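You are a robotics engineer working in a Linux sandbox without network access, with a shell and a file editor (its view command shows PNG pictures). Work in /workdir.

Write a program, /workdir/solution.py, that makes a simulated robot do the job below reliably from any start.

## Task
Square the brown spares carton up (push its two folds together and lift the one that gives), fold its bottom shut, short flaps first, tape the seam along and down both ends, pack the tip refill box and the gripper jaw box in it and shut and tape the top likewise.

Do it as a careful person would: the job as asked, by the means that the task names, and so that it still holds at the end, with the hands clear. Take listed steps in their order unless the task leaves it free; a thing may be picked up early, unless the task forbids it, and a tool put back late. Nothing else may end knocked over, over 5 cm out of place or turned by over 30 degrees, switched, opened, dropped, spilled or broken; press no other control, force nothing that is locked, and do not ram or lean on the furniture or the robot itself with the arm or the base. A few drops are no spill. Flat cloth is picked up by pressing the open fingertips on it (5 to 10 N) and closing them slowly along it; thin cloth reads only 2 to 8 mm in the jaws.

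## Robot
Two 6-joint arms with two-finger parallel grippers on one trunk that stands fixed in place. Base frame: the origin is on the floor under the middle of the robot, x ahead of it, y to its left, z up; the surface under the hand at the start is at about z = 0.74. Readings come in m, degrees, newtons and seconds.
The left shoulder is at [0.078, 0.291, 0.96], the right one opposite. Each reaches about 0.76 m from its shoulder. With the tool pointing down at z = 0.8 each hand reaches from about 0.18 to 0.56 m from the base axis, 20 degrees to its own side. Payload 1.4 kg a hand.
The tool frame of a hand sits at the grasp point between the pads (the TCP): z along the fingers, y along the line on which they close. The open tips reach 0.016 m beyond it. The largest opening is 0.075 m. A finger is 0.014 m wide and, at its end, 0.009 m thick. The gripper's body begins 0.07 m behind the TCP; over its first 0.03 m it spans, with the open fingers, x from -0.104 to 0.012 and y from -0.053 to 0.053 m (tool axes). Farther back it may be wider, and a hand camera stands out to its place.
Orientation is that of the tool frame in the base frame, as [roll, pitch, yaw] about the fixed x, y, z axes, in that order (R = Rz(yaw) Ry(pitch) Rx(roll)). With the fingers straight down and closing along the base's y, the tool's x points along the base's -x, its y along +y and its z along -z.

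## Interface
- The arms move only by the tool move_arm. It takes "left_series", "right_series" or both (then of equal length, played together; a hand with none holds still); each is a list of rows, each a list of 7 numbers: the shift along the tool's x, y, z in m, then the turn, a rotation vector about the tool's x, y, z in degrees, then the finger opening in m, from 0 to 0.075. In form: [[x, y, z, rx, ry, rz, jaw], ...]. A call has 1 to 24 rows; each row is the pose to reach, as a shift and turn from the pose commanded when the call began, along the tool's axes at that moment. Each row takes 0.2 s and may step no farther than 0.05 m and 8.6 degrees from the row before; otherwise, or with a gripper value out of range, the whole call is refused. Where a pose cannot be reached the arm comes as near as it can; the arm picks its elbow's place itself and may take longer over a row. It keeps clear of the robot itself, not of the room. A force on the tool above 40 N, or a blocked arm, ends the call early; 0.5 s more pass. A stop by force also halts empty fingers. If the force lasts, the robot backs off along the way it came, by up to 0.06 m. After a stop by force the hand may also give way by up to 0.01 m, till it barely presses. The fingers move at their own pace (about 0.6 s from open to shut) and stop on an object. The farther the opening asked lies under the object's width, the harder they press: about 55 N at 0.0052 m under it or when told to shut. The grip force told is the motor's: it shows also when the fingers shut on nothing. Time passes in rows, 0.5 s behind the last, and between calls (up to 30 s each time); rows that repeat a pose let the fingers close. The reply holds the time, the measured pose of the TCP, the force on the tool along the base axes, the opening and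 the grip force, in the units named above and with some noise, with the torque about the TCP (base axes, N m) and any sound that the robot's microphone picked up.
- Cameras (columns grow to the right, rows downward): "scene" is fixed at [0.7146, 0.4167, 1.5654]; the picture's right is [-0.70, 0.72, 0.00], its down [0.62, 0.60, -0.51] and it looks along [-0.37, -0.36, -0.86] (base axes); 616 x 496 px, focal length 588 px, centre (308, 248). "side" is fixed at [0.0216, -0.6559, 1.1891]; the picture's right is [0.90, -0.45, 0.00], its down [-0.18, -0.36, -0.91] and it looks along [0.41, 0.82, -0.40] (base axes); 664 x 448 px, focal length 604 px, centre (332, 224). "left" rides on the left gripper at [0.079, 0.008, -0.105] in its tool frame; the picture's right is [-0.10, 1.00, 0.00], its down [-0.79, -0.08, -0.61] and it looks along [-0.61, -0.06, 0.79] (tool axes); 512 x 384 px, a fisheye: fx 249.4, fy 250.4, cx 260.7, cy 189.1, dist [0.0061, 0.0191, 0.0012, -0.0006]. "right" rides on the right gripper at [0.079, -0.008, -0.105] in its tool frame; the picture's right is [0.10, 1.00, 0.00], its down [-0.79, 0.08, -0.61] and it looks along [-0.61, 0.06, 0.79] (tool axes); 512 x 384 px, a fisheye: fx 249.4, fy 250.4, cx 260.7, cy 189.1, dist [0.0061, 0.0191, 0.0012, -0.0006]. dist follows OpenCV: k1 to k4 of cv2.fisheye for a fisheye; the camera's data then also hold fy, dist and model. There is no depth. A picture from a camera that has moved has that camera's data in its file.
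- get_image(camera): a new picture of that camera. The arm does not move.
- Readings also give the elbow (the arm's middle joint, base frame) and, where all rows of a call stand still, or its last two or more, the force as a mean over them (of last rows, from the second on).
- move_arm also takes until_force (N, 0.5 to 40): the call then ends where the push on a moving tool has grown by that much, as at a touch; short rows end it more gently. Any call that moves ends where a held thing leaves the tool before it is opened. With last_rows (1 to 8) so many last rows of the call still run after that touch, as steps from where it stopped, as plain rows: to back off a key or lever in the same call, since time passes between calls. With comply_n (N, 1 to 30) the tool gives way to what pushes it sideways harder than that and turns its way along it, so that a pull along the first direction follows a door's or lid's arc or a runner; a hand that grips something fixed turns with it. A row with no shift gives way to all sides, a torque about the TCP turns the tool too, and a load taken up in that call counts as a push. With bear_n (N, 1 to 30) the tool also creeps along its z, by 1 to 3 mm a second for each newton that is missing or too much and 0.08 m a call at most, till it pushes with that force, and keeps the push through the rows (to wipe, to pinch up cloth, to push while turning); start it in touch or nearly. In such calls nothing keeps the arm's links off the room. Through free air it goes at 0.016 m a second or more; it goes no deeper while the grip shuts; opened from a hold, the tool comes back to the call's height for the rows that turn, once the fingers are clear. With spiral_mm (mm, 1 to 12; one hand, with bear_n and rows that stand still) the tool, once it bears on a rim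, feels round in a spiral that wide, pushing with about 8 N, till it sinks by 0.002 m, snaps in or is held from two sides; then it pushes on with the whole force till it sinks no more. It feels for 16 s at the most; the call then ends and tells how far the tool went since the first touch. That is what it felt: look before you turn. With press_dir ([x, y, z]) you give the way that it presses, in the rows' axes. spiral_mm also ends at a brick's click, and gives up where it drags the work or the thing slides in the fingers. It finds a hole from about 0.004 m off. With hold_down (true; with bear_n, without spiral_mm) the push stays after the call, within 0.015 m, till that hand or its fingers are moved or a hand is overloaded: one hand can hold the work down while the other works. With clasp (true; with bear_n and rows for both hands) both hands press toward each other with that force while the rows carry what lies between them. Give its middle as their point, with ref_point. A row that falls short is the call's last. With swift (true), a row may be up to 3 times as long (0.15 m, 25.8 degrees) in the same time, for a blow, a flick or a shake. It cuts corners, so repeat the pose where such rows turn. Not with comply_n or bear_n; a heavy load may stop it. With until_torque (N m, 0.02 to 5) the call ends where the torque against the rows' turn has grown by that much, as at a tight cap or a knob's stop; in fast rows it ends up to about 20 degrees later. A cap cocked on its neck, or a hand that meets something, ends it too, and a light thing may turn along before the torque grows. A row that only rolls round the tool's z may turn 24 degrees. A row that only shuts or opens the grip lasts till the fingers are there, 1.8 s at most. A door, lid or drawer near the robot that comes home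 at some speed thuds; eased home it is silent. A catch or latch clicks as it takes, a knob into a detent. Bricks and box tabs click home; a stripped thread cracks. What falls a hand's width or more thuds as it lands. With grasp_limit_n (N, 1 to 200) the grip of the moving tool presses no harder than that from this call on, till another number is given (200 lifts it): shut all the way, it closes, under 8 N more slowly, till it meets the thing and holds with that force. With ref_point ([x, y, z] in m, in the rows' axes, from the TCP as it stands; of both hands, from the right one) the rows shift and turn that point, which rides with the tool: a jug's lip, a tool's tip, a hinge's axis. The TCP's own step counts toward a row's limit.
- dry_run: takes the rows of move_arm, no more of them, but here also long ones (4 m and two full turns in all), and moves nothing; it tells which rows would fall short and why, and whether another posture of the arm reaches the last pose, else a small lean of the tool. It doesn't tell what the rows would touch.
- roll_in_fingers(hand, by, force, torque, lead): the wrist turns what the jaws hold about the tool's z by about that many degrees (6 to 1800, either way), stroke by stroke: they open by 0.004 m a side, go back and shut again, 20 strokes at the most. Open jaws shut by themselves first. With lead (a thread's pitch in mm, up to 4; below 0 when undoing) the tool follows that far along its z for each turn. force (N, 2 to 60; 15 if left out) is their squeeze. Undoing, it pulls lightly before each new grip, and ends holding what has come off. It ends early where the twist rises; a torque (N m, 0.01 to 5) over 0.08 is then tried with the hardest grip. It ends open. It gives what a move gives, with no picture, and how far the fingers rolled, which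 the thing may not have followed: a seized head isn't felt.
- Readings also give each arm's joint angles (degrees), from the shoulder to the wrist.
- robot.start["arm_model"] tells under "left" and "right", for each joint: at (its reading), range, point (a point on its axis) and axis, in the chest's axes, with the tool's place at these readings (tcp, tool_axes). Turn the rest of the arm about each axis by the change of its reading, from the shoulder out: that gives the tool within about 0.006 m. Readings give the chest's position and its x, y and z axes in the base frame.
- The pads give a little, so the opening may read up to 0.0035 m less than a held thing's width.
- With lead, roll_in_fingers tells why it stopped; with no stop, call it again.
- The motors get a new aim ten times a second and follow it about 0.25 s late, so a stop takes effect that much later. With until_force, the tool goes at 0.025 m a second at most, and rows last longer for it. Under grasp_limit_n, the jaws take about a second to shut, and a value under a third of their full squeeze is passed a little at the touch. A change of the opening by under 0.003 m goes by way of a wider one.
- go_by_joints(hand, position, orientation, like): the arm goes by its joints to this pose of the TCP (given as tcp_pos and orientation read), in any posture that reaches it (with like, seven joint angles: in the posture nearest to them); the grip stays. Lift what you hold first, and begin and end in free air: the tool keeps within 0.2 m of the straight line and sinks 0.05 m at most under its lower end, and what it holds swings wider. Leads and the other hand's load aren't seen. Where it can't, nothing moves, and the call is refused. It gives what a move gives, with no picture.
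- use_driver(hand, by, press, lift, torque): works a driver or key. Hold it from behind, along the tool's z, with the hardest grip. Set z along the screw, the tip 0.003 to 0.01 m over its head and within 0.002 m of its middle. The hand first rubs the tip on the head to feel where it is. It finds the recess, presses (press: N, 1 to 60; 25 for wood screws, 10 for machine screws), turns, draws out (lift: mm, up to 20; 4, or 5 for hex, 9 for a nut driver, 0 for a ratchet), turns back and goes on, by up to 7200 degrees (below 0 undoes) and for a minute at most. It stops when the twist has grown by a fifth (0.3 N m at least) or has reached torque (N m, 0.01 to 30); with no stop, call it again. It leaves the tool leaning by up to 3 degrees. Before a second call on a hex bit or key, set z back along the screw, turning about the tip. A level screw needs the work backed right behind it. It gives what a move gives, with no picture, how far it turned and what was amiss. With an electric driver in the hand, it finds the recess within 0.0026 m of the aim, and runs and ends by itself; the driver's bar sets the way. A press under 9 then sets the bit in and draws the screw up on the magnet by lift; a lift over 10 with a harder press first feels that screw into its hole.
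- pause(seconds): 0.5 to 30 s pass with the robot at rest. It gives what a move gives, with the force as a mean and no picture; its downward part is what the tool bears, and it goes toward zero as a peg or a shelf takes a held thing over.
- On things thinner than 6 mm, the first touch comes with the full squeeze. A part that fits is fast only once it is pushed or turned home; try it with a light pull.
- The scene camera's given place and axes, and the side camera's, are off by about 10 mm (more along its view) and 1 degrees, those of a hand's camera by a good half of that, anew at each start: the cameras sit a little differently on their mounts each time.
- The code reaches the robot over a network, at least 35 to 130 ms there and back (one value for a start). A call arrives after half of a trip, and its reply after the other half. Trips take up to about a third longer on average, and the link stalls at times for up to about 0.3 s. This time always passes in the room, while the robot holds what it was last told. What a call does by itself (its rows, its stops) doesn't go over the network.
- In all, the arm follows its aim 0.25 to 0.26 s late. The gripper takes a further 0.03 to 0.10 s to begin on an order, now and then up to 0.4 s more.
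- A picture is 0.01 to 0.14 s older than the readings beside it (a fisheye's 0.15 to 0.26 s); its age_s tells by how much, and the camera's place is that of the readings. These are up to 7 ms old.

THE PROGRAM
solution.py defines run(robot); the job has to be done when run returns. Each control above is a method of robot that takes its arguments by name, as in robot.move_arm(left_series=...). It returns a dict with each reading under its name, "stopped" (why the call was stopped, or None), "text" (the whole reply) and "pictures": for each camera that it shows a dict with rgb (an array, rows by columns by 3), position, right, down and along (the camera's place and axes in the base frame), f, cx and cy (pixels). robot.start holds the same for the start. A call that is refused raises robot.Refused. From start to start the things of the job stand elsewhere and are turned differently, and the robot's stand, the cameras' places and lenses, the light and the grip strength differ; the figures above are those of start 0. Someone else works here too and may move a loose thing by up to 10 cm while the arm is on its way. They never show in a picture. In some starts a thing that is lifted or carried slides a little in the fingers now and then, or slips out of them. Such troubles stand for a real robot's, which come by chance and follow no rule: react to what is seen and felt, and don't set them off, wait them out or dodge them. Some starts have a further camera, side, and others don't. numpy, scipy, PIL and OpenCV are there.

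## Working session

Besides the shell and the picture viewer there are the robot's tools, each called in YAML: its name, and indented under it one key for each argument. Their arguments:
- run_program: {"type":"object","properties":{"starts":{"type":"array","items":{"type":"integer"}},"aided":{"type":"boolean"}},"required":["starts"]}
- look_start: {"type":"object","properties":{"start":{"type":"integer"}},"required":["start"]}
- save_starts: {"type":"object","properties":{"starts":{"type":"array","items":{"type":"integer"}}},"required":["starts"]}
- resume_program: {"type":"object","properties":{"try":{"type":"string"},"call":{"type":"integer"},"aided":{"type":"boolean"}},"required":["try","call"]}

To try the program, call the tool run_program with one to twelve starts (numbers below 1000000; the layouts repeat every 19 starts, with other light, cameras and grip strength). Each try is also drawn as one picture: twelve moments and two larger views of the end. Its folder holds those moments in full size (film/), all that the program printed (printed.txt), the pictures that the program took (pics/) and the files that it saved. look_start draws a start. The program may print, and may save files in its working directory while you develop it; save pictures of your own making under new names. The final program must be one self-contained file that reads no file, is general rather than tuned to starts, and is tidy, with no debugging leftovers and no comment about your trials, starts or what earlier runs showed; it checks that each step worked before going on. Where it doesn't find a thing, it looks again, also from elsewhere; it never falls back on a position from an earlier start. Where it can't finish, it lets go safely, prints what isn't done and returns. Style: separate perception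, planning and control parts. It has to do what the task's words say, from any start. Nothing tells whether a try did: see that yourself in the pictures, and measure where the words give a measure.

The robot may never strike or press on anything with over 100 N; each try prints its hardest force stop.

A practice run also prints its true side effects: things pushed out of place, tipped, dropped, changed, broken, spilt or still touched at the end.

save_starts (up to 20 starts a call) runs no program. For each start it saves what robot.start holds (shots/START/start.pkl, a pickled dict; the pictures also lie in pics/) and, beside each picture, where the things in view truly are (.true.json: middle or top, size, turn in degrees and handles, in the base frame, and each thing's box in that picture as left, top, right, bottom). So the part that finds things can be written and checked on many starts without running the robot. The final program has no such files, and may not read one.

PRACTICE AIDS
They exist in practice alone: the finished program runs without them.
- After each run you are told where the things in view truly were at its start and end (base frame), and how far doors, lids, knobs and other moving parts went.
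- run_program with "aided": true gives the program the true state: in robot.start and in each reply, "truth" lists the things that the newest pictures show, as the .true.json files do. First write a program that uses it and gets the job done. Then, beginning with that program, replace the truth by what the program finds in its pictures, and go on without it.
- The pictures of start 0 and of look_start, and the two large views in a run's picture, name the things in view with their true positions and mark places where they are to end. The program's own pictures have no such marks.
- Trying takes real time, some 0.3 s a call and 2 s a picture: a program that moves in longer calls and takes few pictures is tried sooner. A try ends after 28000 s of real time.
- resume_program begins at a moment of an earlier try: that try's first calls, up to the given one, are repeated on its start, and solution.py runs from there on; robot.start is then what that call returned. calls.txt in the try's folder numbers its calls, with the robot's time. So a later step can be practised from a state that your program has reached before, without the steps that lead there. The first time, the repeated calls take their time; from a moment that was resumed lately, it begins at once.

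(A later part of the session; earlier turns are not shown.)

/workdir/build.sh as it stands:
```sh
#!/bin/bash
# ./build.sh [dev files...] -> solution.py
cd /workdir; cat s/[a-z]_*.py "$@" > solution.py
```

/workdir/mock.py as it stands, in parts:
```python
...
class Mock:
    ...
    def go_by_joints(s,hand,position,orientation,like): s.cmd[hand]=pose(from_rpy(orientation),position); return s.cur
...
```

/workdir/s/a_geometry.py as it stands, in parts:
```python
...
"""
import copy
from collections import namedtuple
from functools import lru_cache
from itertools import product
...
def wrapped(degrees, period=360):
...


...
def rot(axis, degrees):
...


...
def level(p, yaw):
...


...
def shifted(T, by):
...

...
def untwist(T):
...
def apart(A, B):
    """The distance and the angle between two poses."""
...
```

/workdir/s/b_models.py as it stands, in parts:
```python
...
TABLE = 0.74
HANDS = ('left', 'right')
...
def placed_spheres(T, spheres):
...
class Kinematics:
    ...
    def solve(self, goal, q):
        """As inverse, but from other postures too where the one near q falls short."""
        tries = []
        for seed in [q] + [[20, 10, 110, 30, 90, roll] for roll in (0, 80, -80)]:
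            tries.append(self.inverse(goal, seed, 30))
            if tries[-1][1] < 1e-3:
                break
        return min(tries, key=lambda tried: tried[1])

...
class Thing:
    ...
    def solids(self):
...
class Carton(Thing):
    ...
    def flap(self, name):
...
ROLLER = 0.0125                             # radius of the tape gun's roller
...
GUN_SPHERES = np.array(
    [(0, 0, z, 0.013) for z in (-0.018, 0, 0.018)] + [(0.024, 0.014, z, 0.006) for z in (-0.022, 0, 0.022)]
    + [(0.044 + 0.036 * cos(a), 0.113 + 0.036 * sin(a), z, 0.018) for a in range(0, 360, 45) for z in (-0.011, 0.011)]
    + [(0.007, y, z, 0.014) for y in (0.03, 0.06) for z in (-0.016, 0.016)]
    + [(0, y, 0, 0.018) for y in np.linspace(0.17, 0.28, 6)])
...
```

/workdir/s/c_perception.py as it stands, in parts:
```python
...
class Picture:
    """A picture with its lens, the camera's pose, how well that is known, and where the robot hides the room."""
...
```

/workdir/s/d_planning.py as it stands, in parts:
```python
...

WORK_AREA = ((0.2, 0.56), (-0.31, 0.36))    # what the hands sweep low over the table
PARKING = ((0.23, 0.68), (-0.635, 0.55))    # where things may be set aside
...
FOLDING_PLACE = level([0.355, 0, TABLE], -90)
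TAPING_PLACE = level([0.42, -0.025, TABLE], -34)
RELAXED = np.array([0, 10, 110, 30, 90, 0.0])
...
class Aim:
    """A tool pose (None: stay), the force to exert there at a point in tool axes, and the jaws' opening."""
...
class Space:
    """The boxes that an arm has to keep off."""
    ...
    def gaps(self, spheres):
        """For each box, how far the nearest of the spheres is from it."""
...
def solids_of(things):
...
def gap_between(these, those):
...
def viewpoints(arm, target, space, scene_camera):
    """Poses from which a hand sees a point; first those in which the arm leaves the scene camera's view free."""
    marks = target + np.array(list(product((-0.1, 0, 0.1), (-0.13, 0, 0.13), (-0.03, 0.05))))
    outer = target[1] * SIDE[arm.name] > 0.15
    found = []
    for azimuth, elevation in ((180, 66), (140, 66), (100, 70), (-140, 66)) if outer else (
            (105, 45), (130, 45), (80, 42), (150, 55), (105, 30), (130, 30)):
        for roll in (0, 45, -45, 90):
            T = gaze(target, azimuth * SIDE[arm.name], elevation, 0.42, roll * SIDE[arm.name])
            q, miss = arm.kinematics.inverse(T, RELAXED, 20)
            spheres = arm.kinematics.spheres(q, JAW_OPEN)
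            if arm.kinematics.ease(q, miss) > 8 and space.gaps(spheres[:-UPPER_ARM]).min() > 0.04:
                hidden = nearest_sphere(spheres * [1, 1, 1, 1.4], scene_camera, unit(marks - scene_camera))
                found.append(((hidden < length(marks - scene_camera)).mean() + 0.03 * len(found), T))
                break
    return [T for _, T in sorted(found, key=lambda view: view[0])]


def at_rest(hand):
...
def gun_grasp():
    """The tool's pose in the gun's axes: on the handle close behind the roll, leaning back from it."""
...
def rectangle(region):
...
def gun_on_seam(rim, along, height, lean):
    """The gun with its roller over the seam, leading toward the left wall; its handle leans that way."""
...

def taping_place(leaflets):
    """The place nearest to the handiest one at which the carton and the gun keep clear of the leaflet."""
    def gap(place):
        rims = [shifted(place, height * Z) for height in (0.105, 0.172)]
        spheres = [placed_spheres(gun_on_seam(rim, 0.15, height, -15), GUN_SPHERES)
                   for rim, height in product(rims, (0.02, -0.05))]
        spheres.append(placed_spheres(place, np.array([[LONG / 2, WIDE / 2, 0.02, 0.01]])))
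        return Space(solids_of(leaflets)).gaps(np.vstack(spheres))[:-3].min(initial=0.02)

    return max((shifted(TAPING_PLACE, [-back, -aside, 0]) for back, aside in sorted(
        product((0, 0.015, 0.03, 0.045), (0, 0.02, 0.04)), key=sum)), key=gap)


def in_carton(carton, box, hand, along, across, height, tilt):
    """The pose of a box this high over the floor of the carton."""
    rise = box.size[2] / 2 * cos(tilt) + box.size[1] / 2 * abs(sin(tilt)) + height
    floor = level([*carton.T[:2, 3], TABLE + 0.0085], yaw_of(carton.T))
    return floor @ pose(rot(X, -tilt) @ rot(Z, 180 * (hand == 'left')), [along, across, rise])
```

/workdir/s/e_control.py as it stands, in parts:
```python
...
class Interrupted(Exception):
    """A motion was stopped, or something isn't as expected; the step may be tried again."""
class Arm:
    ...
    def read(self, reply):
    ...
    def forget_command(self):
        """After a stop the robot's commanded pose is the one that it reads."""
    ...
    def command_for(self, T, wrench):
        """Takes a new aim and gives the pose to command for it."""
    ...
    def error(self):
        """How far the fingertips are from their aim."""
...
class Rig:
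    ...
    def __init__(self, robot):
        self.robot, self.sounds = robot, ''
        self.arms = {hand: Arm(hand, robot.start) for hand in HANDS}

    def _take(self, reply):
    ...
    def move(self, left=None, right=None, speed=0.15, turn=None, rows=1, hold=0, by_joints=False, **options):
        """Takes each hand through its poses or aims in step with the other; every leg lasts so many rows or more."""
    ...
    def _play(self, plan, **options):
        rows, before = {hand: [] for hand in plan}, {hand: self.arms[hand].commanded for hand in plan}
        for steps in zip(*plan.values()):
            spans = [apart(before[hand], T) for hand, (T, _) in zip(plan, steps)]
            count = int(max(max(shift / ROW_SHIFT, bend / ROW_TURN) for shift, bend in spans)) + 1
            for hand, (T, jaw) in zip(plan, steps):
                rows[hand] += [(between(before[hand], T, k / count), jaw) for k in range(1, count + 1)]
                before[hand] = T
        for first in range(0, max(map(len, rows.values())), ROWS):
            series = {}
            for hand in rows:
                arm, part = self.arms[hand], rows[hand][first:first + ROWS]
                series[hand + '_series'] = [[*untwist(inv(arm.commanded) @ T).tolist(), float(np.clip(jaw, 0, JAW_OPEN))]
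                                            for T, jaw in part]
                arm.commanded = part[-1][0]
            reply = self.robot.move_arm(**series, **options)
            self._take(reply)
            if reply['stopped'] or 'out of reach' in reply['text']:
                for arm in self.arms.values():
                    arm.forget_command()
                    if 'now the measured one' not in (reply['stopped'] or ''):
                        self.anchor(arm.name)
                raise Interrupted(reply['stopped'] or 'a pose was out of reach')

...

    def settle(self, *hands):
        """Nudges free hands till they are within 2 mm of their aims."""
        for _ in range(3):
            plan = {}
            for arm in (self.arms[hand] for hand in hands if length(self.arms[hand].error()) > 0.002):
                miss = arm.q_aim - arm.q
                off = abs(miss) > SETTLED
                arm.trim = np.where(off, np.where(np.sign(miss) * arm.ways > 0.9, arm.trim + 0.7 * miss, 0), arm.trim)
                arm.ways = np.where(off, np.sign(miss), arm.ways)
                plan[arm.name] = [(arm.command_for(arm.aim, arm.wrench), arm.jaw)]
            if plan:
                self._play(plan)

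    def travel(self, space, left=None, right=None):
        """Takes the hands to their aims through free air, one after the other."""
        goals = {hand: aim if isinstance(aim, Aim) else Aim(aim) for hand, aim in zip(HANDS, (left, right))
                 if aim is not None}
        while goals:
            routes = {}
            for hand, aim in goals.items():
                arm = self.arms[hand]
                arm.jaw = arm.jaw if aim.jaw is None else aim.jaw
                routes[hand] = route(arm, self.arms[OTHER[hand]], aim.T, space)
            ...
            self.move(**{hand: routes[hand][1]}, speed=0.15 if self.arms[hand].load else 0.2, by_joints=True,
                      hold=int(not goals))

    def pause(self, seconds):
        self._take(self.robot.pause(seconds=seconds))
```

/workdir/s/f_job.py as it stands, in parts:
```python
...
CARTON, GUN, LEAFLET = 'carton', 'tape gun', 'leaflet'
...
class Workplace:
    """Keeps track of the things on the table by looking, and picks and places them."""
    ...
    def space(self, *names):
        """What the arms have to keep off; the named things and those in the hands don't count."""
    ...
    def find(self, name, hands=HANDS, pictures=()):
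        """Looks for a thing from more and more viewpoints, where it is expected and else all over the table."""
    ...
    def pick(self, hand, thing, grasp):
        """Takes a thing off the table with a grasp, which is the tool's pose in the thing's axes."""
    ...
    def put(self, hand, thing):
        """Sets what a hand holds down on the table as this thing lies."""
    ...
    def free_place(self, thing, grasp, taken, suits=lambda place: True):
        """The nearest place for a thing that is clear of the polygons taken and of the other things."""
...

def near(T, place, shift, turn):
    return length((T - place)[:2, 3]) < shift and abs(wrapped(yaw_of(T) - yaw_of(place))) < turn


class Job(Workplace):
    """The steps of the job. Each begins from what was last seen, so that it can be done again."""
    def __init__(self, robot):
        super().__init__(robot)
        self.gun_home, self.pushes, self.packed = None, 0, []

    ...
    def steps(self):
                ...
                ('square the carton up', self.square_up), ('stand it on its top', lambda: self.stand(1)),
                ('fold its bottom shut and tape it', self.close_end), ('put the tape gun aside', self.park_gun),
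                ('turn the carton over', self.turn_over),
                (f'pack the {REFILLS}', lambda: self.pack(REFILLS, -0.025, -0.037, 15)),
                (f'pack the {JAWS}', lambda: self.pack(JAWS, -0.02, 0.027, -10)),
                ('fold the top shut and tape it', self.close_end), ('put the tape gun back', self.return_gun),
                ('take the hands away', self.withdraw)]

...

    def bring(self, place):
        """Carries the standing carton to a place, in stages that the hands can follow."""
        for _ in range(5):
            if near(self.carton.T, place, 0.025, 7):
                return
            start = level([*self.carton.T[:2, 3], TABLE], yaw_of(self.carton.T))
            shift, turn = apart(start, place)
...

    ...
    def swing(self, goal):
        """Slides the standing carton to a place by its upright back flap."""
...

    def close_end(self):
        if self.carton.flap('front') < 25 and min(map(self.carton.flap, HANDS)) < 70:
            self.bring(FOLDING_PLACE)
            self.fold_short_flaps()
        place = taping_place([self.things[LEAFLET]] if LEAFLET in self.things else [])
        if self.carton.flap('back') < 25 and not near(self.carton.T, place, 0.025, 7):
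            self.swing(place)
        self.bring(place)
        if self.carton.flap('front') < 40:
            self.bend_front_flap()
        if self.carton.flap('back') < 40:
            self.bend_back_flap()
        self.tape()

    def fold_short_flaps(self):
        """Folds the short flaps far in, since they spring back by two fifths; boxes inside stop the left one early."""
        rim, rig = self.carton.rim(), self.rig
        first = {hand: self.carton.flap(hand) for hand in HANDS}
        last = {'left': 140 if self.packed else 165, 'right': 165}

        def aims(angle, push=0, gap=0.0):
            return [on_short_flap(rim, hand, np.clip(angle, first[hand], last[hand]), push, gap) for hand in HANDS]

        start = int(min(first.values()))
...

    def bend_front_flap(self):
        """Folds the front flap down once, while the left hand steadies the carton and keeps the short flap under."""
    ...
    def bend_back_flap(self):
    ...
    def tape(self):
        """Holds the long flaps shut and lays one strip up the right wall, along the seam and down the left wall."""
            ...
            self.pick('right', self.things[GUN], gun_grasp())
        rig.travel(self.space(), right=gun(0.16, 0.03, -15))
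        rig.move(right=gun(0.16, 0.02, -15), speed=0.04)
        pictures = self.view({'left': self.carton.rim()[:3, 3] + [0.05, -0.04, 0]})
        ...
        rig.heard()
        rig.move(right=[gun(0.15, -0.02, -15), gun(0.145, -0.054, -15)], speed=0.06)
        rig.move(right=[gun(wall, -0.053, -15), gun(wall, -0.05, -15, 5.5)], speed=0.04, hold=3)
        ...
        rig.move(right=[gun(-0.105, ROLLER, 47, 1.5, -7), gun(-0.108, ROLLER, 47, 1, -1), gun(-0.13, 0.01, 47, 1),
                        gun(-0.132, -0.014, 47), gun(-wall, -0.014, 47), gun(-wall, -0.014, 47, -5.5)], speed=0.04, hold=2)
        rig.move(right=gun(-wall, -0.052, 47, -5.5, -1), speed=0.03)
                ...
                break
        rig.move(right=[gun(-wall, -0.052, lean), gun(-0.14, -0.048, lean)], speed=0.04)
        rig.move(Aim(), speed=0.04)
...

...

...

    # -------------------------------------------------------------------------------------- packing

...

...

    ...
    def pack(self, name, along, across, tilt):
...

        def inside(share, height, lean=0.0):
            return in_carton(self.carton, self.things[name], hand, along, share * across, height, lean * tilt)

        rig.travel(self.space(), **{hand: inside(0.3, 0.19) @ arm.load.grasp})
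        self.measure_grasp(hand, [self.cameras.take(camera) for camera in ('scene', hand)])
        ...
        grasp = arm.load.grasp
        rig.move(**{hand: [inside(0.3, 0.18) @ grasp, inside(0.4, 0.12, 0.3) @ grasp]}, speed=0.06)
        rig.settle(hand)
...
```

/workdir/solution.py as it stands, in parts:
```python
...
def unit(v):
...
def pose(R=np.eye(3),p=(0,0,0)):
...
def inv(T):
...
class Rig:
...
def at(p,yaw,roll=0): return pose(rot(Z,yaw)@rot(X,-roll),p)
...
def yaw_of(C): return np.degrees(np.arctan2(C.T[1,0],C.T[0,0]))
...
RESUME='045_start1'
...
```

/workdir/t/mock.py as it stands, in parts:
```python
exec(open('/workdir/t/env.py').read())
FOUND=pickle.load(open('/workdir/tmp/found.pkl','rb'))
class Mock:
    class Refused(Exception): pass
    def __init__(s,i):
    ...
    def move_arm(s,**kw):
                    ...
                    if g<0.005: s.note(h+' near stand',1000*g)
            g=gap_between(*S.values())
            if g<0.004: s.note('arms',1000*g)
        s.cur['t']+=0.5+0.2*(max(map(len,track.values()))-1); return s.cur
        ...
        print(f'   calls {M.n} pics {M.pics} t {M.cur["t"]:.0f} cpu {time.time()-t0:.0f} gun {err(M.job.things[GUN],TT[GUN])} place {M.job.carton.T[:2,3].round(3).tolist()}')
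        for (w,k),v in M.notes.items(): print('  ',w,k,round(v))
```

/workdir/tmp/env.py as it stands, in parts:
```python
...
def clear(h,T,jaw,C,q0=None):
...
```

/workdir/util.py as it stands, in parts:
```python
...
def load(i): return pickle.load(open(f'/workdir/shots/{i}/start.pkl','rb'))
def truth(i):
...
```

```bash
cd /workdir && export OMP_NUM_THREADS=1 OPENBLAS_NUM_THREADS=1; cat > sub.py <<'E'
import os
def sub(f,a,b,n=1):
    f='/workdir/'+({'a':'s/a_geometry.py','b':'s/b_models.py','c':'s/c_perception.py','d':'s/d_planning.py','e':'s/e_control.py','f':'s/f_job.py'}.get(f,f))
    s=open(f).read(); assert a in s,(f,a); assert n==0 or s.count(a)==1,(f,a,s.count(a)); open(f,'w').write(s.replace(a,b))
def cut(f,a,z,b):
    "replace from the start of a up to (not including) z"
    f='/workdir/'+({'a':'s/a_geometry.py','b':'s/b_models.py','c':'s/c_perception.py','d':'s/d_planning.py','e':'s/e_control.py','f':'s/f_job.py'}.get(f,f))
    s=open(f).read(); assert s.count(a)==1,(f,a,s.count(a)); i=s.index(a); j=s.index(z,i+1) if z else len(s); open(f,'w').write(s[:i]+b+s[j:])
E
python3 - <<'E'
from sub import *
sub('a',"import copy\n","import copy\nimport re\n")
sub('e',"self.robot, self.sounds = robot, ''","self.robot, self.sounds, self.adrift = robot, '', False")
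cut('e',"            if reply['stopped'] or 'out of reach'","    def settle","""            short = max(map(float, re.findall(r'short by (\\d+\\.\\d+) m', reply['text'])), default=0)
            self.adrift |= 'out of reach' in reply['text']
            if reply['stopped'] or short > 0.025:
                self.adrift |= 'now the measured one' not in (reply['stopped'] or '')
                for arm in self.arms.values():
                    arm.forget_command()
                self.anchor()
                raise Interrupted(reply['stopped'] or 'a pose was out of reach')

    def anchor(self):
        \"\"\"Where the commanded poses are in doubt, commands the hands' aims outright.\"\"\"
        arms, self.adrift = self.arms.values() if self.adrift else (), False
        for arm in arms:
            T = arm.command_for(arm.aim, arm.wrench)
            orientation = Rotation.from_matrix(T[:3, :3]).as_euler('xyz', degrees=True)
            try:
                self._take(self.robot.go_by_joints(hand=arm.name, position=T[:3, 3].tolist(),
                                                   orientation=orientation.tolist(),
                                                   like=np.insert(arm.q_read, 2, 0).tolist()))
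                arm.commanded = T
            except self.robot.Refused:
                self.adrift = True

""")
sub('e',"""                      hold=int(not goals))
""","""                      hold=int(not goals))
        self.anchor()
""")
cut('d',"    for azimuth, elevation in ((180, 66)","        for roll in","""    for azimuth, elevation in ((180, 62), (150, 55), (180, 50), (150, 42), (-150, 50), (125, 55)) if outer else (
            (105, 45), (130, 45), (80, 42), (150, 55), (105, 30), (130, 30), (150, 35)):
""")
cut('d',"def taping_place(","def in_carton(","""def taping_place(leaflets):
    \"\"\"The first of some handy places at which the gun keeps clear of the leaflet, or else the clearest.\"\"\"
    def gap(place):
        spheres = placed_spheres(gun_on_seam(shifted(place, 0.105 * Z), 0.135, -0.05, -8), GUN_SPHERES)
        return Space(solids_of(leaflets)).gaps(spheres)[:-3].min(initial=0.02)

    return max(TAPING_PLACES, key=gap)


""")
sub('d',"TAPING_PLACE = level([0.42, -0.025, TABLE], -34)","TAPING_PLACES = [level([x, y, TABLE], yaw) for x, y, yaw in ((0.42, -0.035, -33), (0.41, -0.035, -34), (0.405, -0.035, -37))]")
sub('d',"def in_carton(carton, box, hand, along, across, height, tilt):","def in_carton(carton, box, hand, along, across, height, tilt, pitch):")
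sub('d',"rot(Z, 180 * (hand == 'left')), [along","rot(Z, 180 * (hand == 'left')) @ rot(Y, pitch), [along")
sub('f',"""        def inside(share, height, lean=0.0):
            return in_carton(self.carton, self.things[name], hand, along, share * across, height, lean * tilt)
""","""        def inside(share, height, lean=0.0):
            pitch = np.interp(height, (0.12, 0.19), (0, 12))
            return in_carton(self.carton, self.things[name], hand, along, share * across, height, lean * tilt, pitch)
""")
sub('f',"inside(0.3, 0.19) @","inside(0.3, 0.2) @")
sub('f',"inside(0.3, 0.18) @","inside(0.3, 0.19) @")
sub('f',"self.gun_home, self.pushes, self.packed = None, 0, []","self.gun_home, self.pushes, self.strip_laid, self.packed = None, 0, False, []")
sub('f',"""('fold its bottom shut and tape it', self.close_end), ('put the tape gun aside', self.park_gun),
                ('turn the carton over'""","""('fold its bottom shut and tape it', self.close_end), ('turn the carton over'""")
sub('f',"""self.close_end), ('put the tape gun back', self.return_gun),
                ('take""","""self.close_end), ('take""")
cut('f',"    def close_end(self):","    def fold_short_flaps","""    def close_end(self):
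        if not self.strip_laid:
            self.fold_flaps()
            self.tape()
        if self.arms['right'].load or self.packed and not near(self.things[GUN].T, self.gun_home.T, 0.045, 25):
            self.stow_gun()
        self.check_tape()

    def fold_flaps(self):
        if self.carton.flap('front') < 25 and min(map(self.carton.flap, HANDS)) < 70:
            self.bring(FOLDING_PLACE)
            self.fold_short_flaps()
        place = taping_place([self.things[LEAFLET]] if LEAFLET in self.things else [])
        for _ in range(3):
            if self.carton.flap('back') < 25 and not near(self.carton.T, place, 0.011, 3):
                self.swing(place)
        self.bring(place, 0.02, 5)
        if self.carton.flap('front') < 40:
            self.bend_front_flap()
        if self.carton.flap('back') < 40:
            self.bend_back_flap()

""")
sub('f',"def bring(self, place):","def bring(self, place, *leeway):")
sub('f',"if near(self.carton.T, place, 0.025, 7):\n                return\n            start","if near(self.carton.T, place, *leeway):\n                return\n            start")
sub('f',"def near(T, place, shift, turn):","def near(T, place, shift=0.025, turn=7):")
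sub('f',"right=gun(0.16, 0.03, -15))","right=gun(0.145, 0.04, -8))")
sub('f',"right=gun(0.16, 0.02, -15), speed","right=gun(0.145, 0.03, -8), speed")
cut('f',"        rig.move(right=[gun(0.15, -0.02, -15)","        held = ","""        rig.move(right=[gun(0.138, -0.01, -8), gun(0.135, -0.054, -8)], speed=0.06)
        rig.move(right=[gun(wall, -0.053, -8), gun(wall, -0.05, -8, 5.5)], speed=0.04, hold=3)
        rig.move(right=gun(wall, -0.012, -8, 5.5, 1), speed=0.03)
        rig.move(right=[gun(wall, -0.008, -8, 2, 1), gun(wall, 0.02, -8, 0, 1), gun(0.10, 0.02, -8),
                        gun(0.098, ROLLER, -8, 1, -8), gun(0.03, ROLLER, -8, 1.5, -8)], speed=0.04)
""")
sub('f',"gun(-0.132, -0.014, 47)","gun(-0.13, -0.014, 47)")
cut('f',"        rig.move(right=[gun(-wall, -0.052, lean), gun(-0.14","    # -------------------------------------------------------------------------------------- packing","""        self.strip_laid = True
        rig.move(right=[gun(-wall, -0.052, lean), gun(-0.138, -0.048, lean)], speed=0.04)
        rig.move([Aim(), shifted(self.arms['left'].aim, [-0.01, 0.01, 0.02])], speed=0.06)
        rig.travel(self.space(), at_rest('left'))
        rig.move(right=[gun(-0.138, 0.04, lean), gun(-0.05, 0.07, 0)], speed=0.1)

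    def stow_gun(self):
        \"\"\"Lays the gun where it was, or, while there is work to do, as near as leaves room for that.\"\"\"
        if not self.arms['right'].load:
            self.pick('right', self.things[GUN], gun_grasp())
        self.put('right', self.free_place(self.gun_home, gun_grasp(), [] if self.packed else [(rectangle(WORK_AREA), 0)]))

    def check_tape(self):
        carton = self.find(CARTON)
        self.strip_laid = False
        if min(carton.flap('front'), carton.flap('back')) < 80:
            raise Interrupted('the tape does not hold the flaps shut')

""")
sub('t/mock.py',"            g=gap_between(*S.values())\n","""            if caller!='travel' and not s.job.unseen and sys._getframe(3).f_code.co_name not in('pick','put','release','pack','drag') and sys._getframe(4).f_code.co_name not in('pick','put','release','pack','drag') and not held:
                for h in K: LOW.append((sys._getframe(3).f_code.co_name,S[h][S[h][:,2]-S[h][:,3]<0.812]))
            g=gap_between(*S.values())
""")
sub('t/mock.py',"class Mock:","LOW=[]\nclass Mock:")
sub('t/mock.py',"        for (w,k),v in M.notes.items(): print('  ',w,k,round(v))\n","""        for (w,k),v in M.notes.items(): print('  ',w,k,round(v))
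pickle.dump(LOW,open('/workdir/tmp/low.pkl','wb'))
""")
E
(python3 t/mock.py 18,4,7 > tmp/m1.txt 2>&1 &) ; python3 t/mock.py 1,17,5 > tmp/m2.txt 2>&1; sleep 10; cat tmp/m1.txt tmp/m2.txt | cut -c1-220; python3 - <<'E'
import pickle,numpy as np,collections
D=collections.defaultdict(list)
for n,S in pickle.load(open('/workdir/tmp/low.pkl','rb')): D[n].append(S)
for n,S in D.items():
    S=np.vstack(S)
    for top in(0.792,0.812):
        s=S[S[:,2]-S[:,3]<top]
        if len(s): print(n,top,(s[:,:2]-s[:,3:]).min(0).round(3),(s[:,:2]+s[:,3:]).max(0).round(3))
E
```

```text
== 18  shift tip refill box 0,40,-60; shift tape gun 0,-140,0;The carton is packed, shut and taped.
   calls 429 pics 163 t 902 cpu 59 gun 0,0,0 place [0.405, -0.035]
   tape:516<close_end:401 arms -1
   tape:517<close_end:401 arms -12
   tape:519<close_end:401 arms 4
   tape:522<close_end:401 arms 0
   tape:526<close_end:401 arms -6
   tape:527<close_end:401 arms -5
   tape:505<close_end:401 right near leaflet -6
== 4  shift tip refill box 0,100,0; shift gripper jaw box 0,-40,-60; shift tape gun 0,-180,-15;The carton is packed, shut and taped.
   calls 440 pics 167 t 932 cpu 65 gun 0,0,0 place [0.405, -0.035]
   tape:516<close_end:401 arms -1
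   tape:517<close_end:401 arms -12
   tape:519<close_end:401 arms 4
   tape:522<close_end:401 arms 0
   tape:526<close_end:401 arms -6
   tape:527<close_end:401 arms -5
== 7  shift tip refill box 0,80,0; shift gripper jaw box 0,-200,-30; shift tape gun 0,-180,-15;The carton is packed, shut and taped.
   calls 445 pics 167 t 942 cpu 84 gun 0,0,0 place [0.42, -0.035]
   tape:517<close_end:401 arms -6
== 1  shift tip refill box 0,60,0; shift gripper jaw box 20,-80,0; shift tape gun 0,-140,0; shift gripper jaw box 0,0,-30;The carton is packed, shut and taped.
   calls 459 pics 171 t 927 cpu 68 gun 0,0,0 place [0.42, -0.035]
   tape:517<close_end:401 arms -6
== 17  shift tip refill box 0,100,-60; shift gripper jaw box 0,0,60; shift tape gun 0,-80,-15; shift gripper jaw box -20,0,-30;The carton is packed, shut and taped.
   calls 444 pics 165 t 893 cpu 64 gun 0,0,0 place [0.41, -0.035]
   approach:232<roll:346 left near stand 1
   approach:233<roll:346 left near stand 1
   roll:349<stand:340 left near stand -2
   roll:350<stand:340 left near stand 4
   roll:351<stand:340 left near stand 1
   tape:517<close_end:401 arms -3
== 5  shift tip refill box 0,140,-30; shift gripper jaw box 0,-20,60; shift tape gun 260,0,-15;The carton is packed, shut and taped.
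   calls 444 pics 167 t 931 cpu 78 gun 0,0,0 place [0.42, -0.035]
   tape:517<close_end:401 arms -6
approach 0.792 [ 0.324 -0.224] [0.401 0.221]
approach 0.812 [ 0.22  -0.248] [0.412 0.225]
push_folds 0.792 [ 0.314 -0.263] [0.453 0.279]
push_folds 0.812 [ 0.223 -0.318] [0.486 0.301]
roll 0.792 [ 0.358 -0.324] [0.577 0.283]
roll 0.812 [ 0.256 -0.324] [0.58  0.334]
move_both 0.792 [ 0.327 -0.247] [0.499 0.247]
move_both 0.812 [ 0.261 -0.287] [0.59 0.3 ]
bend_back_flap 0.812 [ 0.21  -0.268] [0.391 0.023]
```

```bash
cd /workdir && df -h . | tail -1; du -sh runs; ls runs/046_start1/pics | head -8; grep -n get_image runs/046_start1/calls.txt | tail -32 | head -5; head -3 runs/046_start1/calls.txt; cat runs/046_start1/pics/$(ls runs/046_start1/pics | grep json | head -1) | head -c 600; echo; python3 - <<'E'
import pickle
L=pickle.load(open('/workdir/runs/046_start1/log.pkl','rb'))
for t in L[-1]['truth']:
    if 'flap' in t['name'] or 'gun' in t['name']: print(t); 
E
```

```text
/dev/vda        252G  2.5G   79G   4% /
862M	runs
355_scene.json
355_scene.png
364_side.json
364_side.png
367_scene.json
367_scene.png
378_scene.json
378_scene.png
260:260 487.9 s get_image
261:261 488.5 s get_image
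267:267 496.6 s get_image
270:270 502.4 s get_image
272:272 506.2 s get_image
1 4.3 s move_arm
2 5.6 s move_arm
3 6.7 s move_arm
{"position": [0.7737, 0.6472, 1.5123], "right": [-0.8244, 0.566, 0.0], "down": [0.4215, 0.6139, -0.6674], "along": [-0.3777, -0.5502, -0.7447], "f": 645.8, "cx": 308.0, "cy": 248.0, "age_s": 0.041}
{'name': 'blue tape gun', 'centre': [0.351, -0.41, 0.769], 'size': [0.307, 0.125, 0.058], 'yaw': -79.0, 'tilt': 0, 'foot_top_z': [0.74, 0.798], 'handles': [[0.316, -0.322, 0.769]]}
{'name': 'brown spares carton left top flap', 'centre': [0.368, 0.027, 0.839], 'handles': [[0.391, 0.013, 0.839]], 'moves': 'turns', 'axis': [0.54, 0.84, 0.0], 'pivot': [0.338, 0.047, 0.839], 'now': 90.2, 'shut_open': [90.0, 0.0]}
{'name': 'brown spares carton back top flap', 'centre': [0.407, -0.044, 0.843], 'handles': [[0.423, -0.022, 0.843]], 'moves': 'turns', 'axis': [-0.83, 0.56, 0.0], 'pivot': [0.387, -0.074, 0.843], 'now': 90.3, 'shut_open': [90.0, 0.0]}
{'name': 'brown spares carton right top flap', 'centre': [0.485, -0.054, 0.835], 'handles': [[0.462, -0.04, 0.833]], 'moves': 'turns', 'axis': [-0.54, -0.84, 0.0], 'pivot': [0.515, -0.073, 0.839], 'now': 95.9, 'shut_open': [90.0, 0.0]}
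{'name': 'brown spares carton back bottom flap', 'centre': [0.407, -0.044, 0.742], 'handles': [[0.451, -0.041, 0.742]], 'moves': 'turns', 'axis': [0.83, -0.56, 0.0], 'pivot': [0.387, -0.074, 0.742], 'now': 90.0, 'shut_open': [90.0, 0.0]}
{'name': 'brown spares carton front top flap', 'centre': [0.445, 0.018, 0.843], 'handles': [[0.43, -0.005, 0.843]], 'moves': 'turns', 'axis': [0.83, -0.56, 0.0], 'pivot': [0.465, 0.047, 0.843], 'now': 90.4, 'shut_open': [90.0, 0.0]}
{'name': 'brown spares carton right bottom flap', 'centre': [0.485, -0.054, 0.745], 'handles': [[0.474, -0.021, 0.745]], 'moves': 'turns', 'axis': [0.54, 0.84, 0.0], 'pivot': [0.515, -0.073, 0.746], 'now': 89.7, 'shut_open': [90.0, 0.0]}
{'name': 'brown spares carton left bottom flap', 'centre': [0.368, 0.027, 0.745], 'handles': [[0.379, -0.006, 0.745]], 'moves': 'turns', 'axis': [-0.54, -0.84, 0.0], 'pivot': [0.338, 0.047, 0.746], 'now': 89.7, 'shut_open': [90.0, 0.0]}
{'name': 'brown spares carton front bottom flap', 'centre': [0.445, 0.018, 0.742], 'handles': [[0.402, 0.014, 0.742]], 'moves': 'turns', 'axis': [-0.83, 0.56, 0.0], 'pivot': [0.465, 0.047, 0.742], 'now': 90.0, 'shut_open': [90.0, 0.0]}
```

```bash
cd /workdir && export OMP_NUM_THREADS=1 OPENBLAS_NUM_THREADS=1; python3 - <<'E'
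from sub import *
sub('d',"WORK_AREA = ((0.2, 0.56), (-0.31, 0.36))   ","WORK_AREA = ((0.2, 0.57), (-0.32, 0.315))  ")
E
cat > dev.py <<'E'


# ---- DEV ----
import pickle, sys, time, glob, os
np.set_printoptions(precision=1, suppress=True, linewidth=200)
LOG = open('log.txt', 'w')
def where():
    f, out = sys._getframe(1), []
    while f:
        if isinstance(f.f_locals.get('self'), Workplace) and f.f_code.co_name not in ('attempt', '<lambda>', 'find_', '<listcomp>'):
            out.append(f'{f.f_code.co_name}:{f.f_lineno}')
        f = f.f_back
    return '<'.join(out[:3])
def log(*a, loud=False):
    print(f'[{SPY.n} {SPY.t:.0f}s]', *a, file=LOG, flush=True)
    if loud: print(f'[{SPY.n}]', *a)
def mm(v): return np.round(1000 * np.asarray(v)).astype(int)
class Spy:
    def __init__(s, robot):
        s.robot, s.start, s.Refused, s.n, s.t, s.truth, s.job, s.looks = robot, robot.start, robot.Refused, 0, robot.start['t'], {}, None, 0
        s.last = robot.start
    def __getattr__(s, name):
        def call(**kw):
            s.n += 1
            r = getattr(s.robot, name)(**kw); s.t = r.get('t', s.t)
            for t in r.get('truth', ()): s.truth[t['name'].replace('brown spares carton', 'c').strip()] = dict(t, n=s.n)
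            if name != 'get_image': s.last = r; s.moved = s.n
            return r
        return call
def true_thing(thing):
    t = {k: v for k, v in SPY.truth.items() if v['n'] >= getattr(SPY, 'moved', 0)}
    if thing.name == CARTON:
        best = None
        for flip in (0, 1):
            nm = lambda w: FACING[w] if flip else w
            ends = dict(zip(ENDS, ('top', 'bottom') if flip else ('bottom', 'top'))); A = {}
            for w in ('left', 'right', 'back'):
                if f'c {w} wall' in t: A['wall'] = t[f'c {w} wall']['now'] if (w != 'back') != flip else 180 - t[f'c {w} wall']['now']
            names = []
            for w in WALLS:
                names.append('c' if nm(w) == 'front' else f'c {nm(w)} wall')
                for e in ENDS:
                    names.append(f'c {nm(w)} {ends[e]} flap')
                    if names[-1] in t: A[e, w] = t[names[-1]]['now']
            c = thing.at(np.eye(4), False, A); pairs = [(T[:3, 3], t[n]['centre']) for (_, T), n in zip(c.solids(), names) if n in t]
            if len(pairs) < 4: return None
            P, Q = map(np.array, zip(*pairs)); R = Rotation.align_vectors(Q - Q.mean(0), P - P.mean(0))[0].as_matrix()
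            c = c.at(pose(R, Q.mean(0) - R @ P.mean(0)))
            if best is None or apart(c.T, thing.T)[1] < apart(best.T, thing.T)[1]: best = c
        return best
    g = t.get('blue tape gun' if thing.name == GUN else thing.name)
    if g is None: return None
    if thing.name == GUN:
        a = thing.T[:3, :3] @ [-0.03, 0.09, 0]; b = np.array(g['handles'][0]) - g['centre']
        R = Rotation.align_vectors([unit(b)], [unit(a)])[0].as_matrix() @ thing.T[:3, :3]
        return thing.at(pose(R, np.array(g['centre']) - R @ [0.031, 0.147, 0]), False)
    if thing.name == LEAFLET: return thing.at(level(g['centre'], g['yaw']))
    return thing.at(level(g['centre'], yaw_of(thing.T) + wrapped(g['yaw'] - yaw_of(thing.T), 180)), False)
def tell(t):
    s = f'{mm(t.T[:3, 3])} y{yaw_of(t.T):.0f}'
    if t.name == CARTON:
        s += f" up{t.T[2, 2]:.1f} w{t.angles['wall']:.0f} " + ' '.join(','.join(f'{t.angles[e, w]:.0f}' for w in WALLS) for e in ENDS)
    return s
class Keeper(pickle.Pickler):
    def persistent_id(s, o):
        if o is SPY: return 'SPY'
        if isinstance(o, type) and globals().get(o.__name__) is o and o.__module__ == Job.__module__: return o.__name__
class Loader(pickle.Unpickler):
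    def persistent_load(s, n): return globals()[n]
def keep(name, o):
    with open(name, 'wb') as f: Keeper(f).dump(o)
_init = Picture.__init__
def init(self, *a): _init(self, *a); self.args = a
Picture.__init__ = init
_locate = locate
def locate(pictures, guesses, others, *a):
    t0 = time.process_time(); thing, verdict = _locate(pictures, guesses, others, *a); t0 = time.process_time() - t0
    true = true_thing(thing); r = LASTFIT.get(id(thing)); SPY.looks += 1; LASTFIT.clear()
    keep(f'look{SPY.looks:03d}.pkl', dict(pictures=[p.args for p in pictures], guesses=guesses, others=others, more=a, thing=thing, true=true, where=where(), truth=SPY.truth))
    s = f'L{SPY.looks} {where()} {thing.name} {verdict} ' + (f'{r.found[0]:.0f}/{r.expected[0]:.0f} s{min(99, 1000 * r.scatter):.1f} ' if r else '') + f'{t0:.0f}s {tell(thing)}'
    if true: s += f'\n      true {tell(true)} err {mm((thing.T - true.T)[:3, 3])} {apart(thing.T, true.T)[1]:.1f}'
    log(s); return thing, verdict
LASTFIT = {}; _fit = fit
def fit(*a, **k):
    r = _fit(*a, **k); LASTFIT[id(r.things[0])] = r; return r
_calibrate = calibrate
def calibrate(kin, mounts, sightings, carton):
    r = _calibrate(kin, mounts, sightings, carton); true = true_thing(r[2]); keep('calib.pkl', (mounts, sightings, carton, true))
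    log('calib', [s.camera[0] + 'f' * (s.q is None) for s in sightings], r[0], *[untwist(inv(mounts[k]) @ r[1][k]) * [1e3, 1e3, 1e3, 1, 1, 1] for k in mounts], 'err', true and mm((r[2].T - true.T)[:3, 3]))
    return r
_play = Rig._play
def play(self, plan, **k):
    try: _play(self, plan, **k)
    finally:
        x = [l for l in SPY.last['text'].split('\n') if not l.startswith(('left_', 'right_', 'chest', 't:', 'left joints', 'right joints', 'stop'))]
        log('  ', where(), *[f"{h[0]} e{mm(a.error())} w{1000 * a.width:.0f} F{np.round(SPY.last[h + '_ft_force']).astype(int)}" for h in plan for a in [self.arms[h]]], *x)
Rig._play = play
_route = route
def route(*a, **k):
    r = _route(*a, **k)
    if r[0] > 0.005: log('route lack', a[0].name, mm(r[0]), where())
    return r
_Int = Interrupted.__init__
def Int(self, *a): _Int(self, *a); log('INTERRUPTED', where(), str(a[0])[:110], loud=True)
Interrupted.__init__ = Int
_find = Workplace.find
def find_(self, *a, **k):
    r = _find(self, *a, **k); keep(f'state{SPY.n:04d}.pkl', (SPY.t, SPY.step, self)); return r
Workplace.find = find_
_attempt = Workplace.attempt
def attempt(self, step, *a):
    SPY.step += 1
    if SPY.step < SPY.first: return
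    log('STEP', self.steps()[SPY.step][0], f'cpu {time.process_time():.0f}'); keep(f'state{SPY.n:04d}.pkl', (SPY.t, SPY.step, self))
    if SPY.step > globals().get('LAST', 99): raise SystemExit
    return _attempt(self, step, *a)
Workplace.attempt = attempt
_run, _Job = run, Job
def run(robot):
    global SPY
    SPY = Spy(robot); SPY.step, SPY.first = -1, 0
    if robot.start['t'] > 0:
        _, SPY.first, job = Loader(open(glob.glob(f'/workdir/runs/{RESUME[0]}*/state{RESUME[1]:04d}.pkl')[0], 'rb')).load(); SPY.n = RESUME[1]
        for arm in job.arms.values(): arm.read(robot.start)
        Job.__init__ = lambda self, robot: (self.__dict__.update(job.__dict__), globals().get('on_resume', lambda j: 0)(self))[0]
    try: _run(SPY)
    except SystemExit: pass
    log('END', f'{SPY.t:.0f}s cpu {time.process_time():.0f}', loud=True)
E
echo "LAST=3" > tmp/x.py; ./build.sh dev.py tmp/x.py; python3 -m pyflakes solution.py 2>/dev/null | head
```

```text
(no output)
```

run_program:
  starts: [1,4]
  aided: true

```text
start 1: the program crashed; ended at 1 s after 3 calls; force stops 0; side effects: none; picture: runs/047_start1/film.png
truly, at the start (base frame, m): brown spares carton middle [0.455, 0.088, 0.742], turned -106.0 degrees; tip refill box middle [0.516, 0.347, 0.761], turned 1.0 degrees; brown spares carton inside top [0.412, 0.1, 0.813], turned -106.0 degrees; gripper jaw box middle [0.578, -0.242, 0.758], turned -132.0 degrees; blue tape gun middle [0.38, -0.329, 0.769], turned -82.0 degrees; brown spares carton right wall middle [0.407, -0.081, 0.744], turned to 2.0 degrees (shut 90.0, open 0.0); brown spares carton right bottom flap middle [0.328, -0.058, 0.744], turned to -0.0 degrees (shut 90.0, open 0.0); brown spares carton right top flap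 middle [0.486, -0.103, 0.744], turned to -0.0 degrees (shut 90.0, open 0.0); brown spares carton back wall middle [0.417, -0.047, 0.751], turned to 178.0 degrees (shut 90.0, open 0.0); brown spares carton back bottom flap middle [0.334, -0.023, 0.751], turned to 0.0 degrees (shut 90.0, open 0.0); brown spares carton left bottom flap middle [0.385, 0.144, 0.748], turned to 0.0 degrees (shut 90.0, open 0.0)
truly, at the end (base frame, m): brown spares carton middle [0.455, 0.088, 0.742], turned -106.0 degrees; tip refill box middle [0.516, 0.347, 0.761], turned 1.0 degrees; brown spares carton inside top [0.412, 0.1, 0.813], turned -106.0 degrees; gripper jaw box middle [0.578, -0.242, 0.758], turned -132.0 degrees; blue tape gun middle [0.38, -0.329, 0.769], turned -82.0 degrees; brown spares carton right wall middle [0.407, -0.081, 0.744], turned to 2.0 degrees (shut 90.0, open 0.0); brown spares carton right bottom flap middle [0.328, -0.058, 0.744], turned to -0.0 degrees (shut 90.0, open 0.0); brown spares carton right top flap middle [0.486, -0.103, 0.744], turned to -0.0 degrees (shut 90.0, open 0.0); brown spares carton back wall middle [0.417, -0.047, 0.751], turned to 178.0 degrees (shut 90.0, open 0.0); brown spares carton back bottom flap middle [0.334, -0.023, 0.751], turned to 0.0 degrees (shut 90.0, open 0.0); brown spares carton left bottom flap middle [0.385, 0.144, 0.748], turned to 0.0 degrees (shut 90.0, open 0.0)
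truly, parts that move: brown spares carton right wall turns from 90 (shut) to 0 (open) degrees: 2 at the start, 2 to 2 on the way, 2 at the end; brown spares carton right bottom flap turns from 90 (shut) to 0 (open) degrees: -0 at the start, -0 to -0 on the way, -0 at the end; brown spares carton right top flap turns from 90 (shut) to 0 (open) degrees: -0 at the start, -0 to -0 on the way, -0 at the end; brown spares carton back wall turns from 90 (shut) to 0 (open) degrees: 178 at the start, 178 to 178 on the way, 178 at the end; brown spares carton back bottom flap turns from 90 (shut) to 0 (open) degrees: 0 at the start, 0 to 0 on the way, 0 at the end; brown spares carton left bottom flap turns from 90 (shut) to 0 (open) degrees: 0 at the start, 0 to 0 on the way, 0 at the end
Traceback (most recent call last):
  File "solution.py", line 2135, in run
    try: _run(SPY)
         ~~~~^^^^^
  File "solution.py", line 2004, in run
    job.attempt(step)
    ~~~~~~~~~~~^^^^^^
  File "solution.py", line 2125, in attempt
    return _attempt(self, step, *a)
  File "solution.py", line 1589, in attempt
    return step()
  File "solution.py", line 1471, in calibrate
    self.find(CARTON, pictures=[self.cameras.take(name) for name in ('scene', *HANDS)])
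    ~~~~~~~~~^^^^^^^^^^^^^^^^^^^^^^^^^^^^^^^^^^^^^^^^^^^^^^^^^^^^^^^^^^^^^^^^^^^^^^^^^^
  File "solution.py", line 2117, in find_
    r = _find(self, *a, **k); keep(f'state{SPY.n:04d}.pkl', (SPY.t, SPY.step, self)); return r
  File "solution.py", line 1450, in find
    thing, verdict = locate(pictures, guesses, self.others(name), WHOLE_TABLE, 60 if name == CARTON else 180)
                     ~~~~~~^^^^^^^^^^^^^^^^^^^^^^^^^^^^^^^^^^^^^^^^^^^^^^^^^^^^^^^^^^^^^^^^^^^^^^^^^^^^^^^^^^
  File "solution.py", line 2087, in locate
    true = true_thing(thing); r = LASTFIT.get(id(thing)); SPY.looks += 1; LASTFIT.clear()
  File "solution.py", line 2040, in true_thing
    t = {k: v for k, v in SPY.truth.items() if v['n'] >= getattr(SPY, 'moved', 0)}
                                               ^^^^^^^^^^^^^^^^^^^^^^^^^^^^^^^^^^
TypeError: '>=' not supported between instances of 'int' and 'function'

start 4: the program crashed; ended at 1 s after 3 calls; force stops 0; side effects: none; picture: runs/047_start4/film.png
truly, at the start (base frame, m): brown spares carton middle [0.352, 0.111, 0.742], turned -77.0 degrees; tip refill box middle [0.56, 0.33, 0.761], turned -103.0 degrees; brown spares carton inside top [0.308, 0.101, 0.813], turned -77.0 degrees; gripper jaw box middle [0.529, -0.304, 0.758], turned 68.0 degrees; blue tape gun middle [0.28, -0.279, 0.769], turned -82.0 degrees; brown spares carton right bottom flap middle [0.311, -0.078, 0.744], turned to -0.0 degrees (shut 90.0, open 0.0)
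truly, at the end (base frame, m): brown spares carton middle [0.352, 0.111, 0.742], turned -77.0 degrees; tip refill box middle [0.56, 0.33, 0.761], turned -103.0 degrees; brown spares carton inside top [0.308, 0.101, 0.813], turned -77.0 degrees; gripper jaw box middle [0.529, -0.304, 0.758], turned 68.0 degrees; blue tape gun middle [0.28, -0.279, 0.769], turned -82.0 degrees; brown spares carton right bottom flap middle [0.311, -0.078, 0.744], turned to -0.0 degrees (shut 90.0, open 0.0)
truly, parts that move: brown spares carton right bottom flap turns from 90 (shut) to 0 (open) degrees: -0 at the start, -0 to -0 on the way, -0 at the end
Traceback (most recent call last):
  File "solution.py", line 2135, in run
    try: _run(SPY)
         ~~~~^^^^^
  File "solution.py", line 2004, in run
    job.attempt(step)
    ~~~~~~~~~~~^^^^^^
  File "solution.py", line 2125, in attempt
    return _attempt(self, step, *a)
  File "solution.py", line 1589, in attempt
    return step()
  File "solution.py", line 1471, in calibrate
    self.find(CARTON, pictures=[self.cameras.take(name) for name in ('scene', *HANDS)])
    ~~~~~~~~~^^^^^^^^^^^^^^^^^^^^^^^^^^^^^^^^^^^^^^^^^^^^^^^^^^^^^^^^^^^^^^^^^^^^^^^^^^
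  File "solution.py", line 2117, in find_
    r = _find(self, *a, **k); keep(f'state{SPY.n:04d}.pkl', (SPY.t, SPY.step, self)); return r
  File "solution.py", line 1450, in find
    thing, verdict = locate(pictures, guesses, self.others(name), WHOLE_TABLE, 60 if name == CARTON else 180)
                     ~~~~~~^^^^^^^^^^^^^^^^^^^^^^^^^^^^^^^^^^^^^^^^^^^^^^^^^^^^^^^^^^^^^^^^^^^^^^^^^^^^^^^^^^
  File "solution.py", line 2087, in locate
    true = true_thing(thing); r = LASTFIT.get(id(thing)); SPY.looks += 1; LASTFIT.clear()
  File "solution.py", line 2040, in true_thing
    t = {k: v for k, v in SPY.truth.items() if v['n'] >= getattr(SPY, 'moved', 0)}
                                               ^^^^^^^^^^^^^^^^^^^^^^^^^^^^^^^^^^
TypeError: '>=' not supported between instances of 'int' and 'function'
```

```bash
cd /workdir && sed -i "s/s.last = robot.start$/s.last, s.moved = robot.start, 0/; s/getattr(SPY, 'moved', 0)/SPY.moved/" dev.py && ./build.sh dev.py tmp/x.py
```

```text
(no output)
```

run_program:
  starts: [1]
  aided: true

```text
start 1: the program ran to its end; ended at 180 s after 83 calls; force stops 0; side effects: none; picture: runs/048_start1/film.png
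truly, at the start (base frame, m): brown spares carton middle [0.455, 0.088, 0.742], turned -106.0 degrees; tip refill box middle [0.516, 0.347, 0.761], turned 1.0 degrees; brown spares carton inside top [0.412, 0.1, 0.813], turned -106.0 degrees; gripper jaw box middle [0.578, -0.242, 0.758], turned -132.0 degrees; blue tape gun middle [0.38, -0.329, 0.769], turned -82.0 degrees; brown spares carton right wall middle [0.407, -0.081, 0.744], turned to 2.0 degrees (shut 90.0, open 0.0); brown spares carton right bottom flap middle [0.328, -0.058, 0.744], turned to -0.0 degrees (shut 90.0, open 0.0); brown spares carton right top flap middle [0.486, -0.103, 0.744], turned to -0.0 degrees (shut 90.0, open 0.0); brown spares carton back wall middle [0.417, -0.047, 0.751], turned to 178.0 degrees (shut 90.0, open 0.0); brown spares carton back bottom flap middle [0.334, -0.023, 0.751], turned to 0.0 degrees (shut 90.0, open 0.0); brown spares carton left bottom flap middle [0.385, 0.144, 0.748], turned to 0.0 degrees (shut 90.0, open 0.0)
truly, at the end (base frame, m): brown spares carton middle [0.455, 0.088, 0.742], turned -106.0 degrees; tip refill box middle [0.516, 0.347, 0.761], turned 1.0 degrees; brown spares carton inside top [0.412, 0.1, 0.813], turned -106.0 degrees; gripper jaw box middle [0.605, -0.322, 0.758], turned -130.0 degrees; blue tape gun middle [0.38, -0.329, 0.769], turned -82.0 degrees; brown spares carton left bottom flap middle [0.385, 0.144, 0.748], turned to 0.0 degrees (shut 90.0, open 0.0); brown spares carton front bottom flap middle [0.372, 0.111, 0.742], turned to 0.0 degrees (shut 90.0, open 0.0); brown spares carton right wall middle [0.407, -0.081, 0.744], turned to 2.0 degrees (shut 90.0, open 0.0); brown spares carton right bottom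 flap middle [0.328, -0.058, 0.744], turned to -0.0 degrees (shut 90.0, open 0.0); brown spares carton left wall middle [0.464, 0.121, 0.748], turned to 2.0 degrees (shut 90.0, open 0.0); brown spares carton right top flap middle [0.486, -0.103, 0.744], turned to -0.0 degrees (shut 90.0, open 0.0); brown spares carton back wall middle [0.417, -0.047, 0.751], turned to 178.0 degrees (shut 90.0, open 0.0); brown spares carton back bottom flap middle [0.334, -0.023, 0.751], turned to 0.0 degrees (shut 90.0, open 0.0); brown spares carton back top flap middle [0.5, -0.071, 0.751], turned to 0.0 degrees (shut 90.0, open 0.0); brown spares carton left top flap middle [0.544, 0.099, 0.748], turned to 0.0 degrees (shut 90.0, open 0.0); brown spares carton front top flap middle [0.538, 0.064, 0.742], turned to 0.0 degrees (shut 90.0, open 0.0)
truly, parts that move: brown spares carton right wall turns from 90 (shut) to 0 (open) degrees: 2 at the start, 2 to 2 on the way, 2 at the end; brown spares carton right bottom flap turns from 90 (shut) to 0 (open) degrees: -0 at the start, -0 to -0 on the way, -0 at the end; brown spares carton right top flap turns from 90 (shut) to 0 (open) degrees: -0 at the start, -0 to -0 on the way, -0 at the end; brown spares carton back wall turns from 90 (shut) to 0 (open) degrees: 178 at the start, 178 to 178 on the way, 178 at the end; brown spares carton back bottom flap turns from 90 (shut) to 0 (open) degrees: 0 at the start, 0 to 0 on the way, 0 at the end; brown spares carton left bottom flap turns from 90 (shut) to 0 (open) degrees: 0 at the start, 0 to 0 on the way, 0 at the end; brown spares carton front bottom flap turns from 90 (shut) to 0 (open) degrees: 0 at the start, 0 to 0 on the way, 0 at the end; brown spares carton left wall turns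 from 90 (shut) to 0 (open) degrees: 2 at the start, 2 to 2 on the way, 2 at the end
Gave up: there is no room for the tape gun. Not done: square the carton up; stand it on its top; fold its bottom shut and tape it; turn the carton over; pack the tip refill box; pack the gripper jaw box; fold the top shut and tape it; take the hands away.
[83] END 180s cpu 44
```

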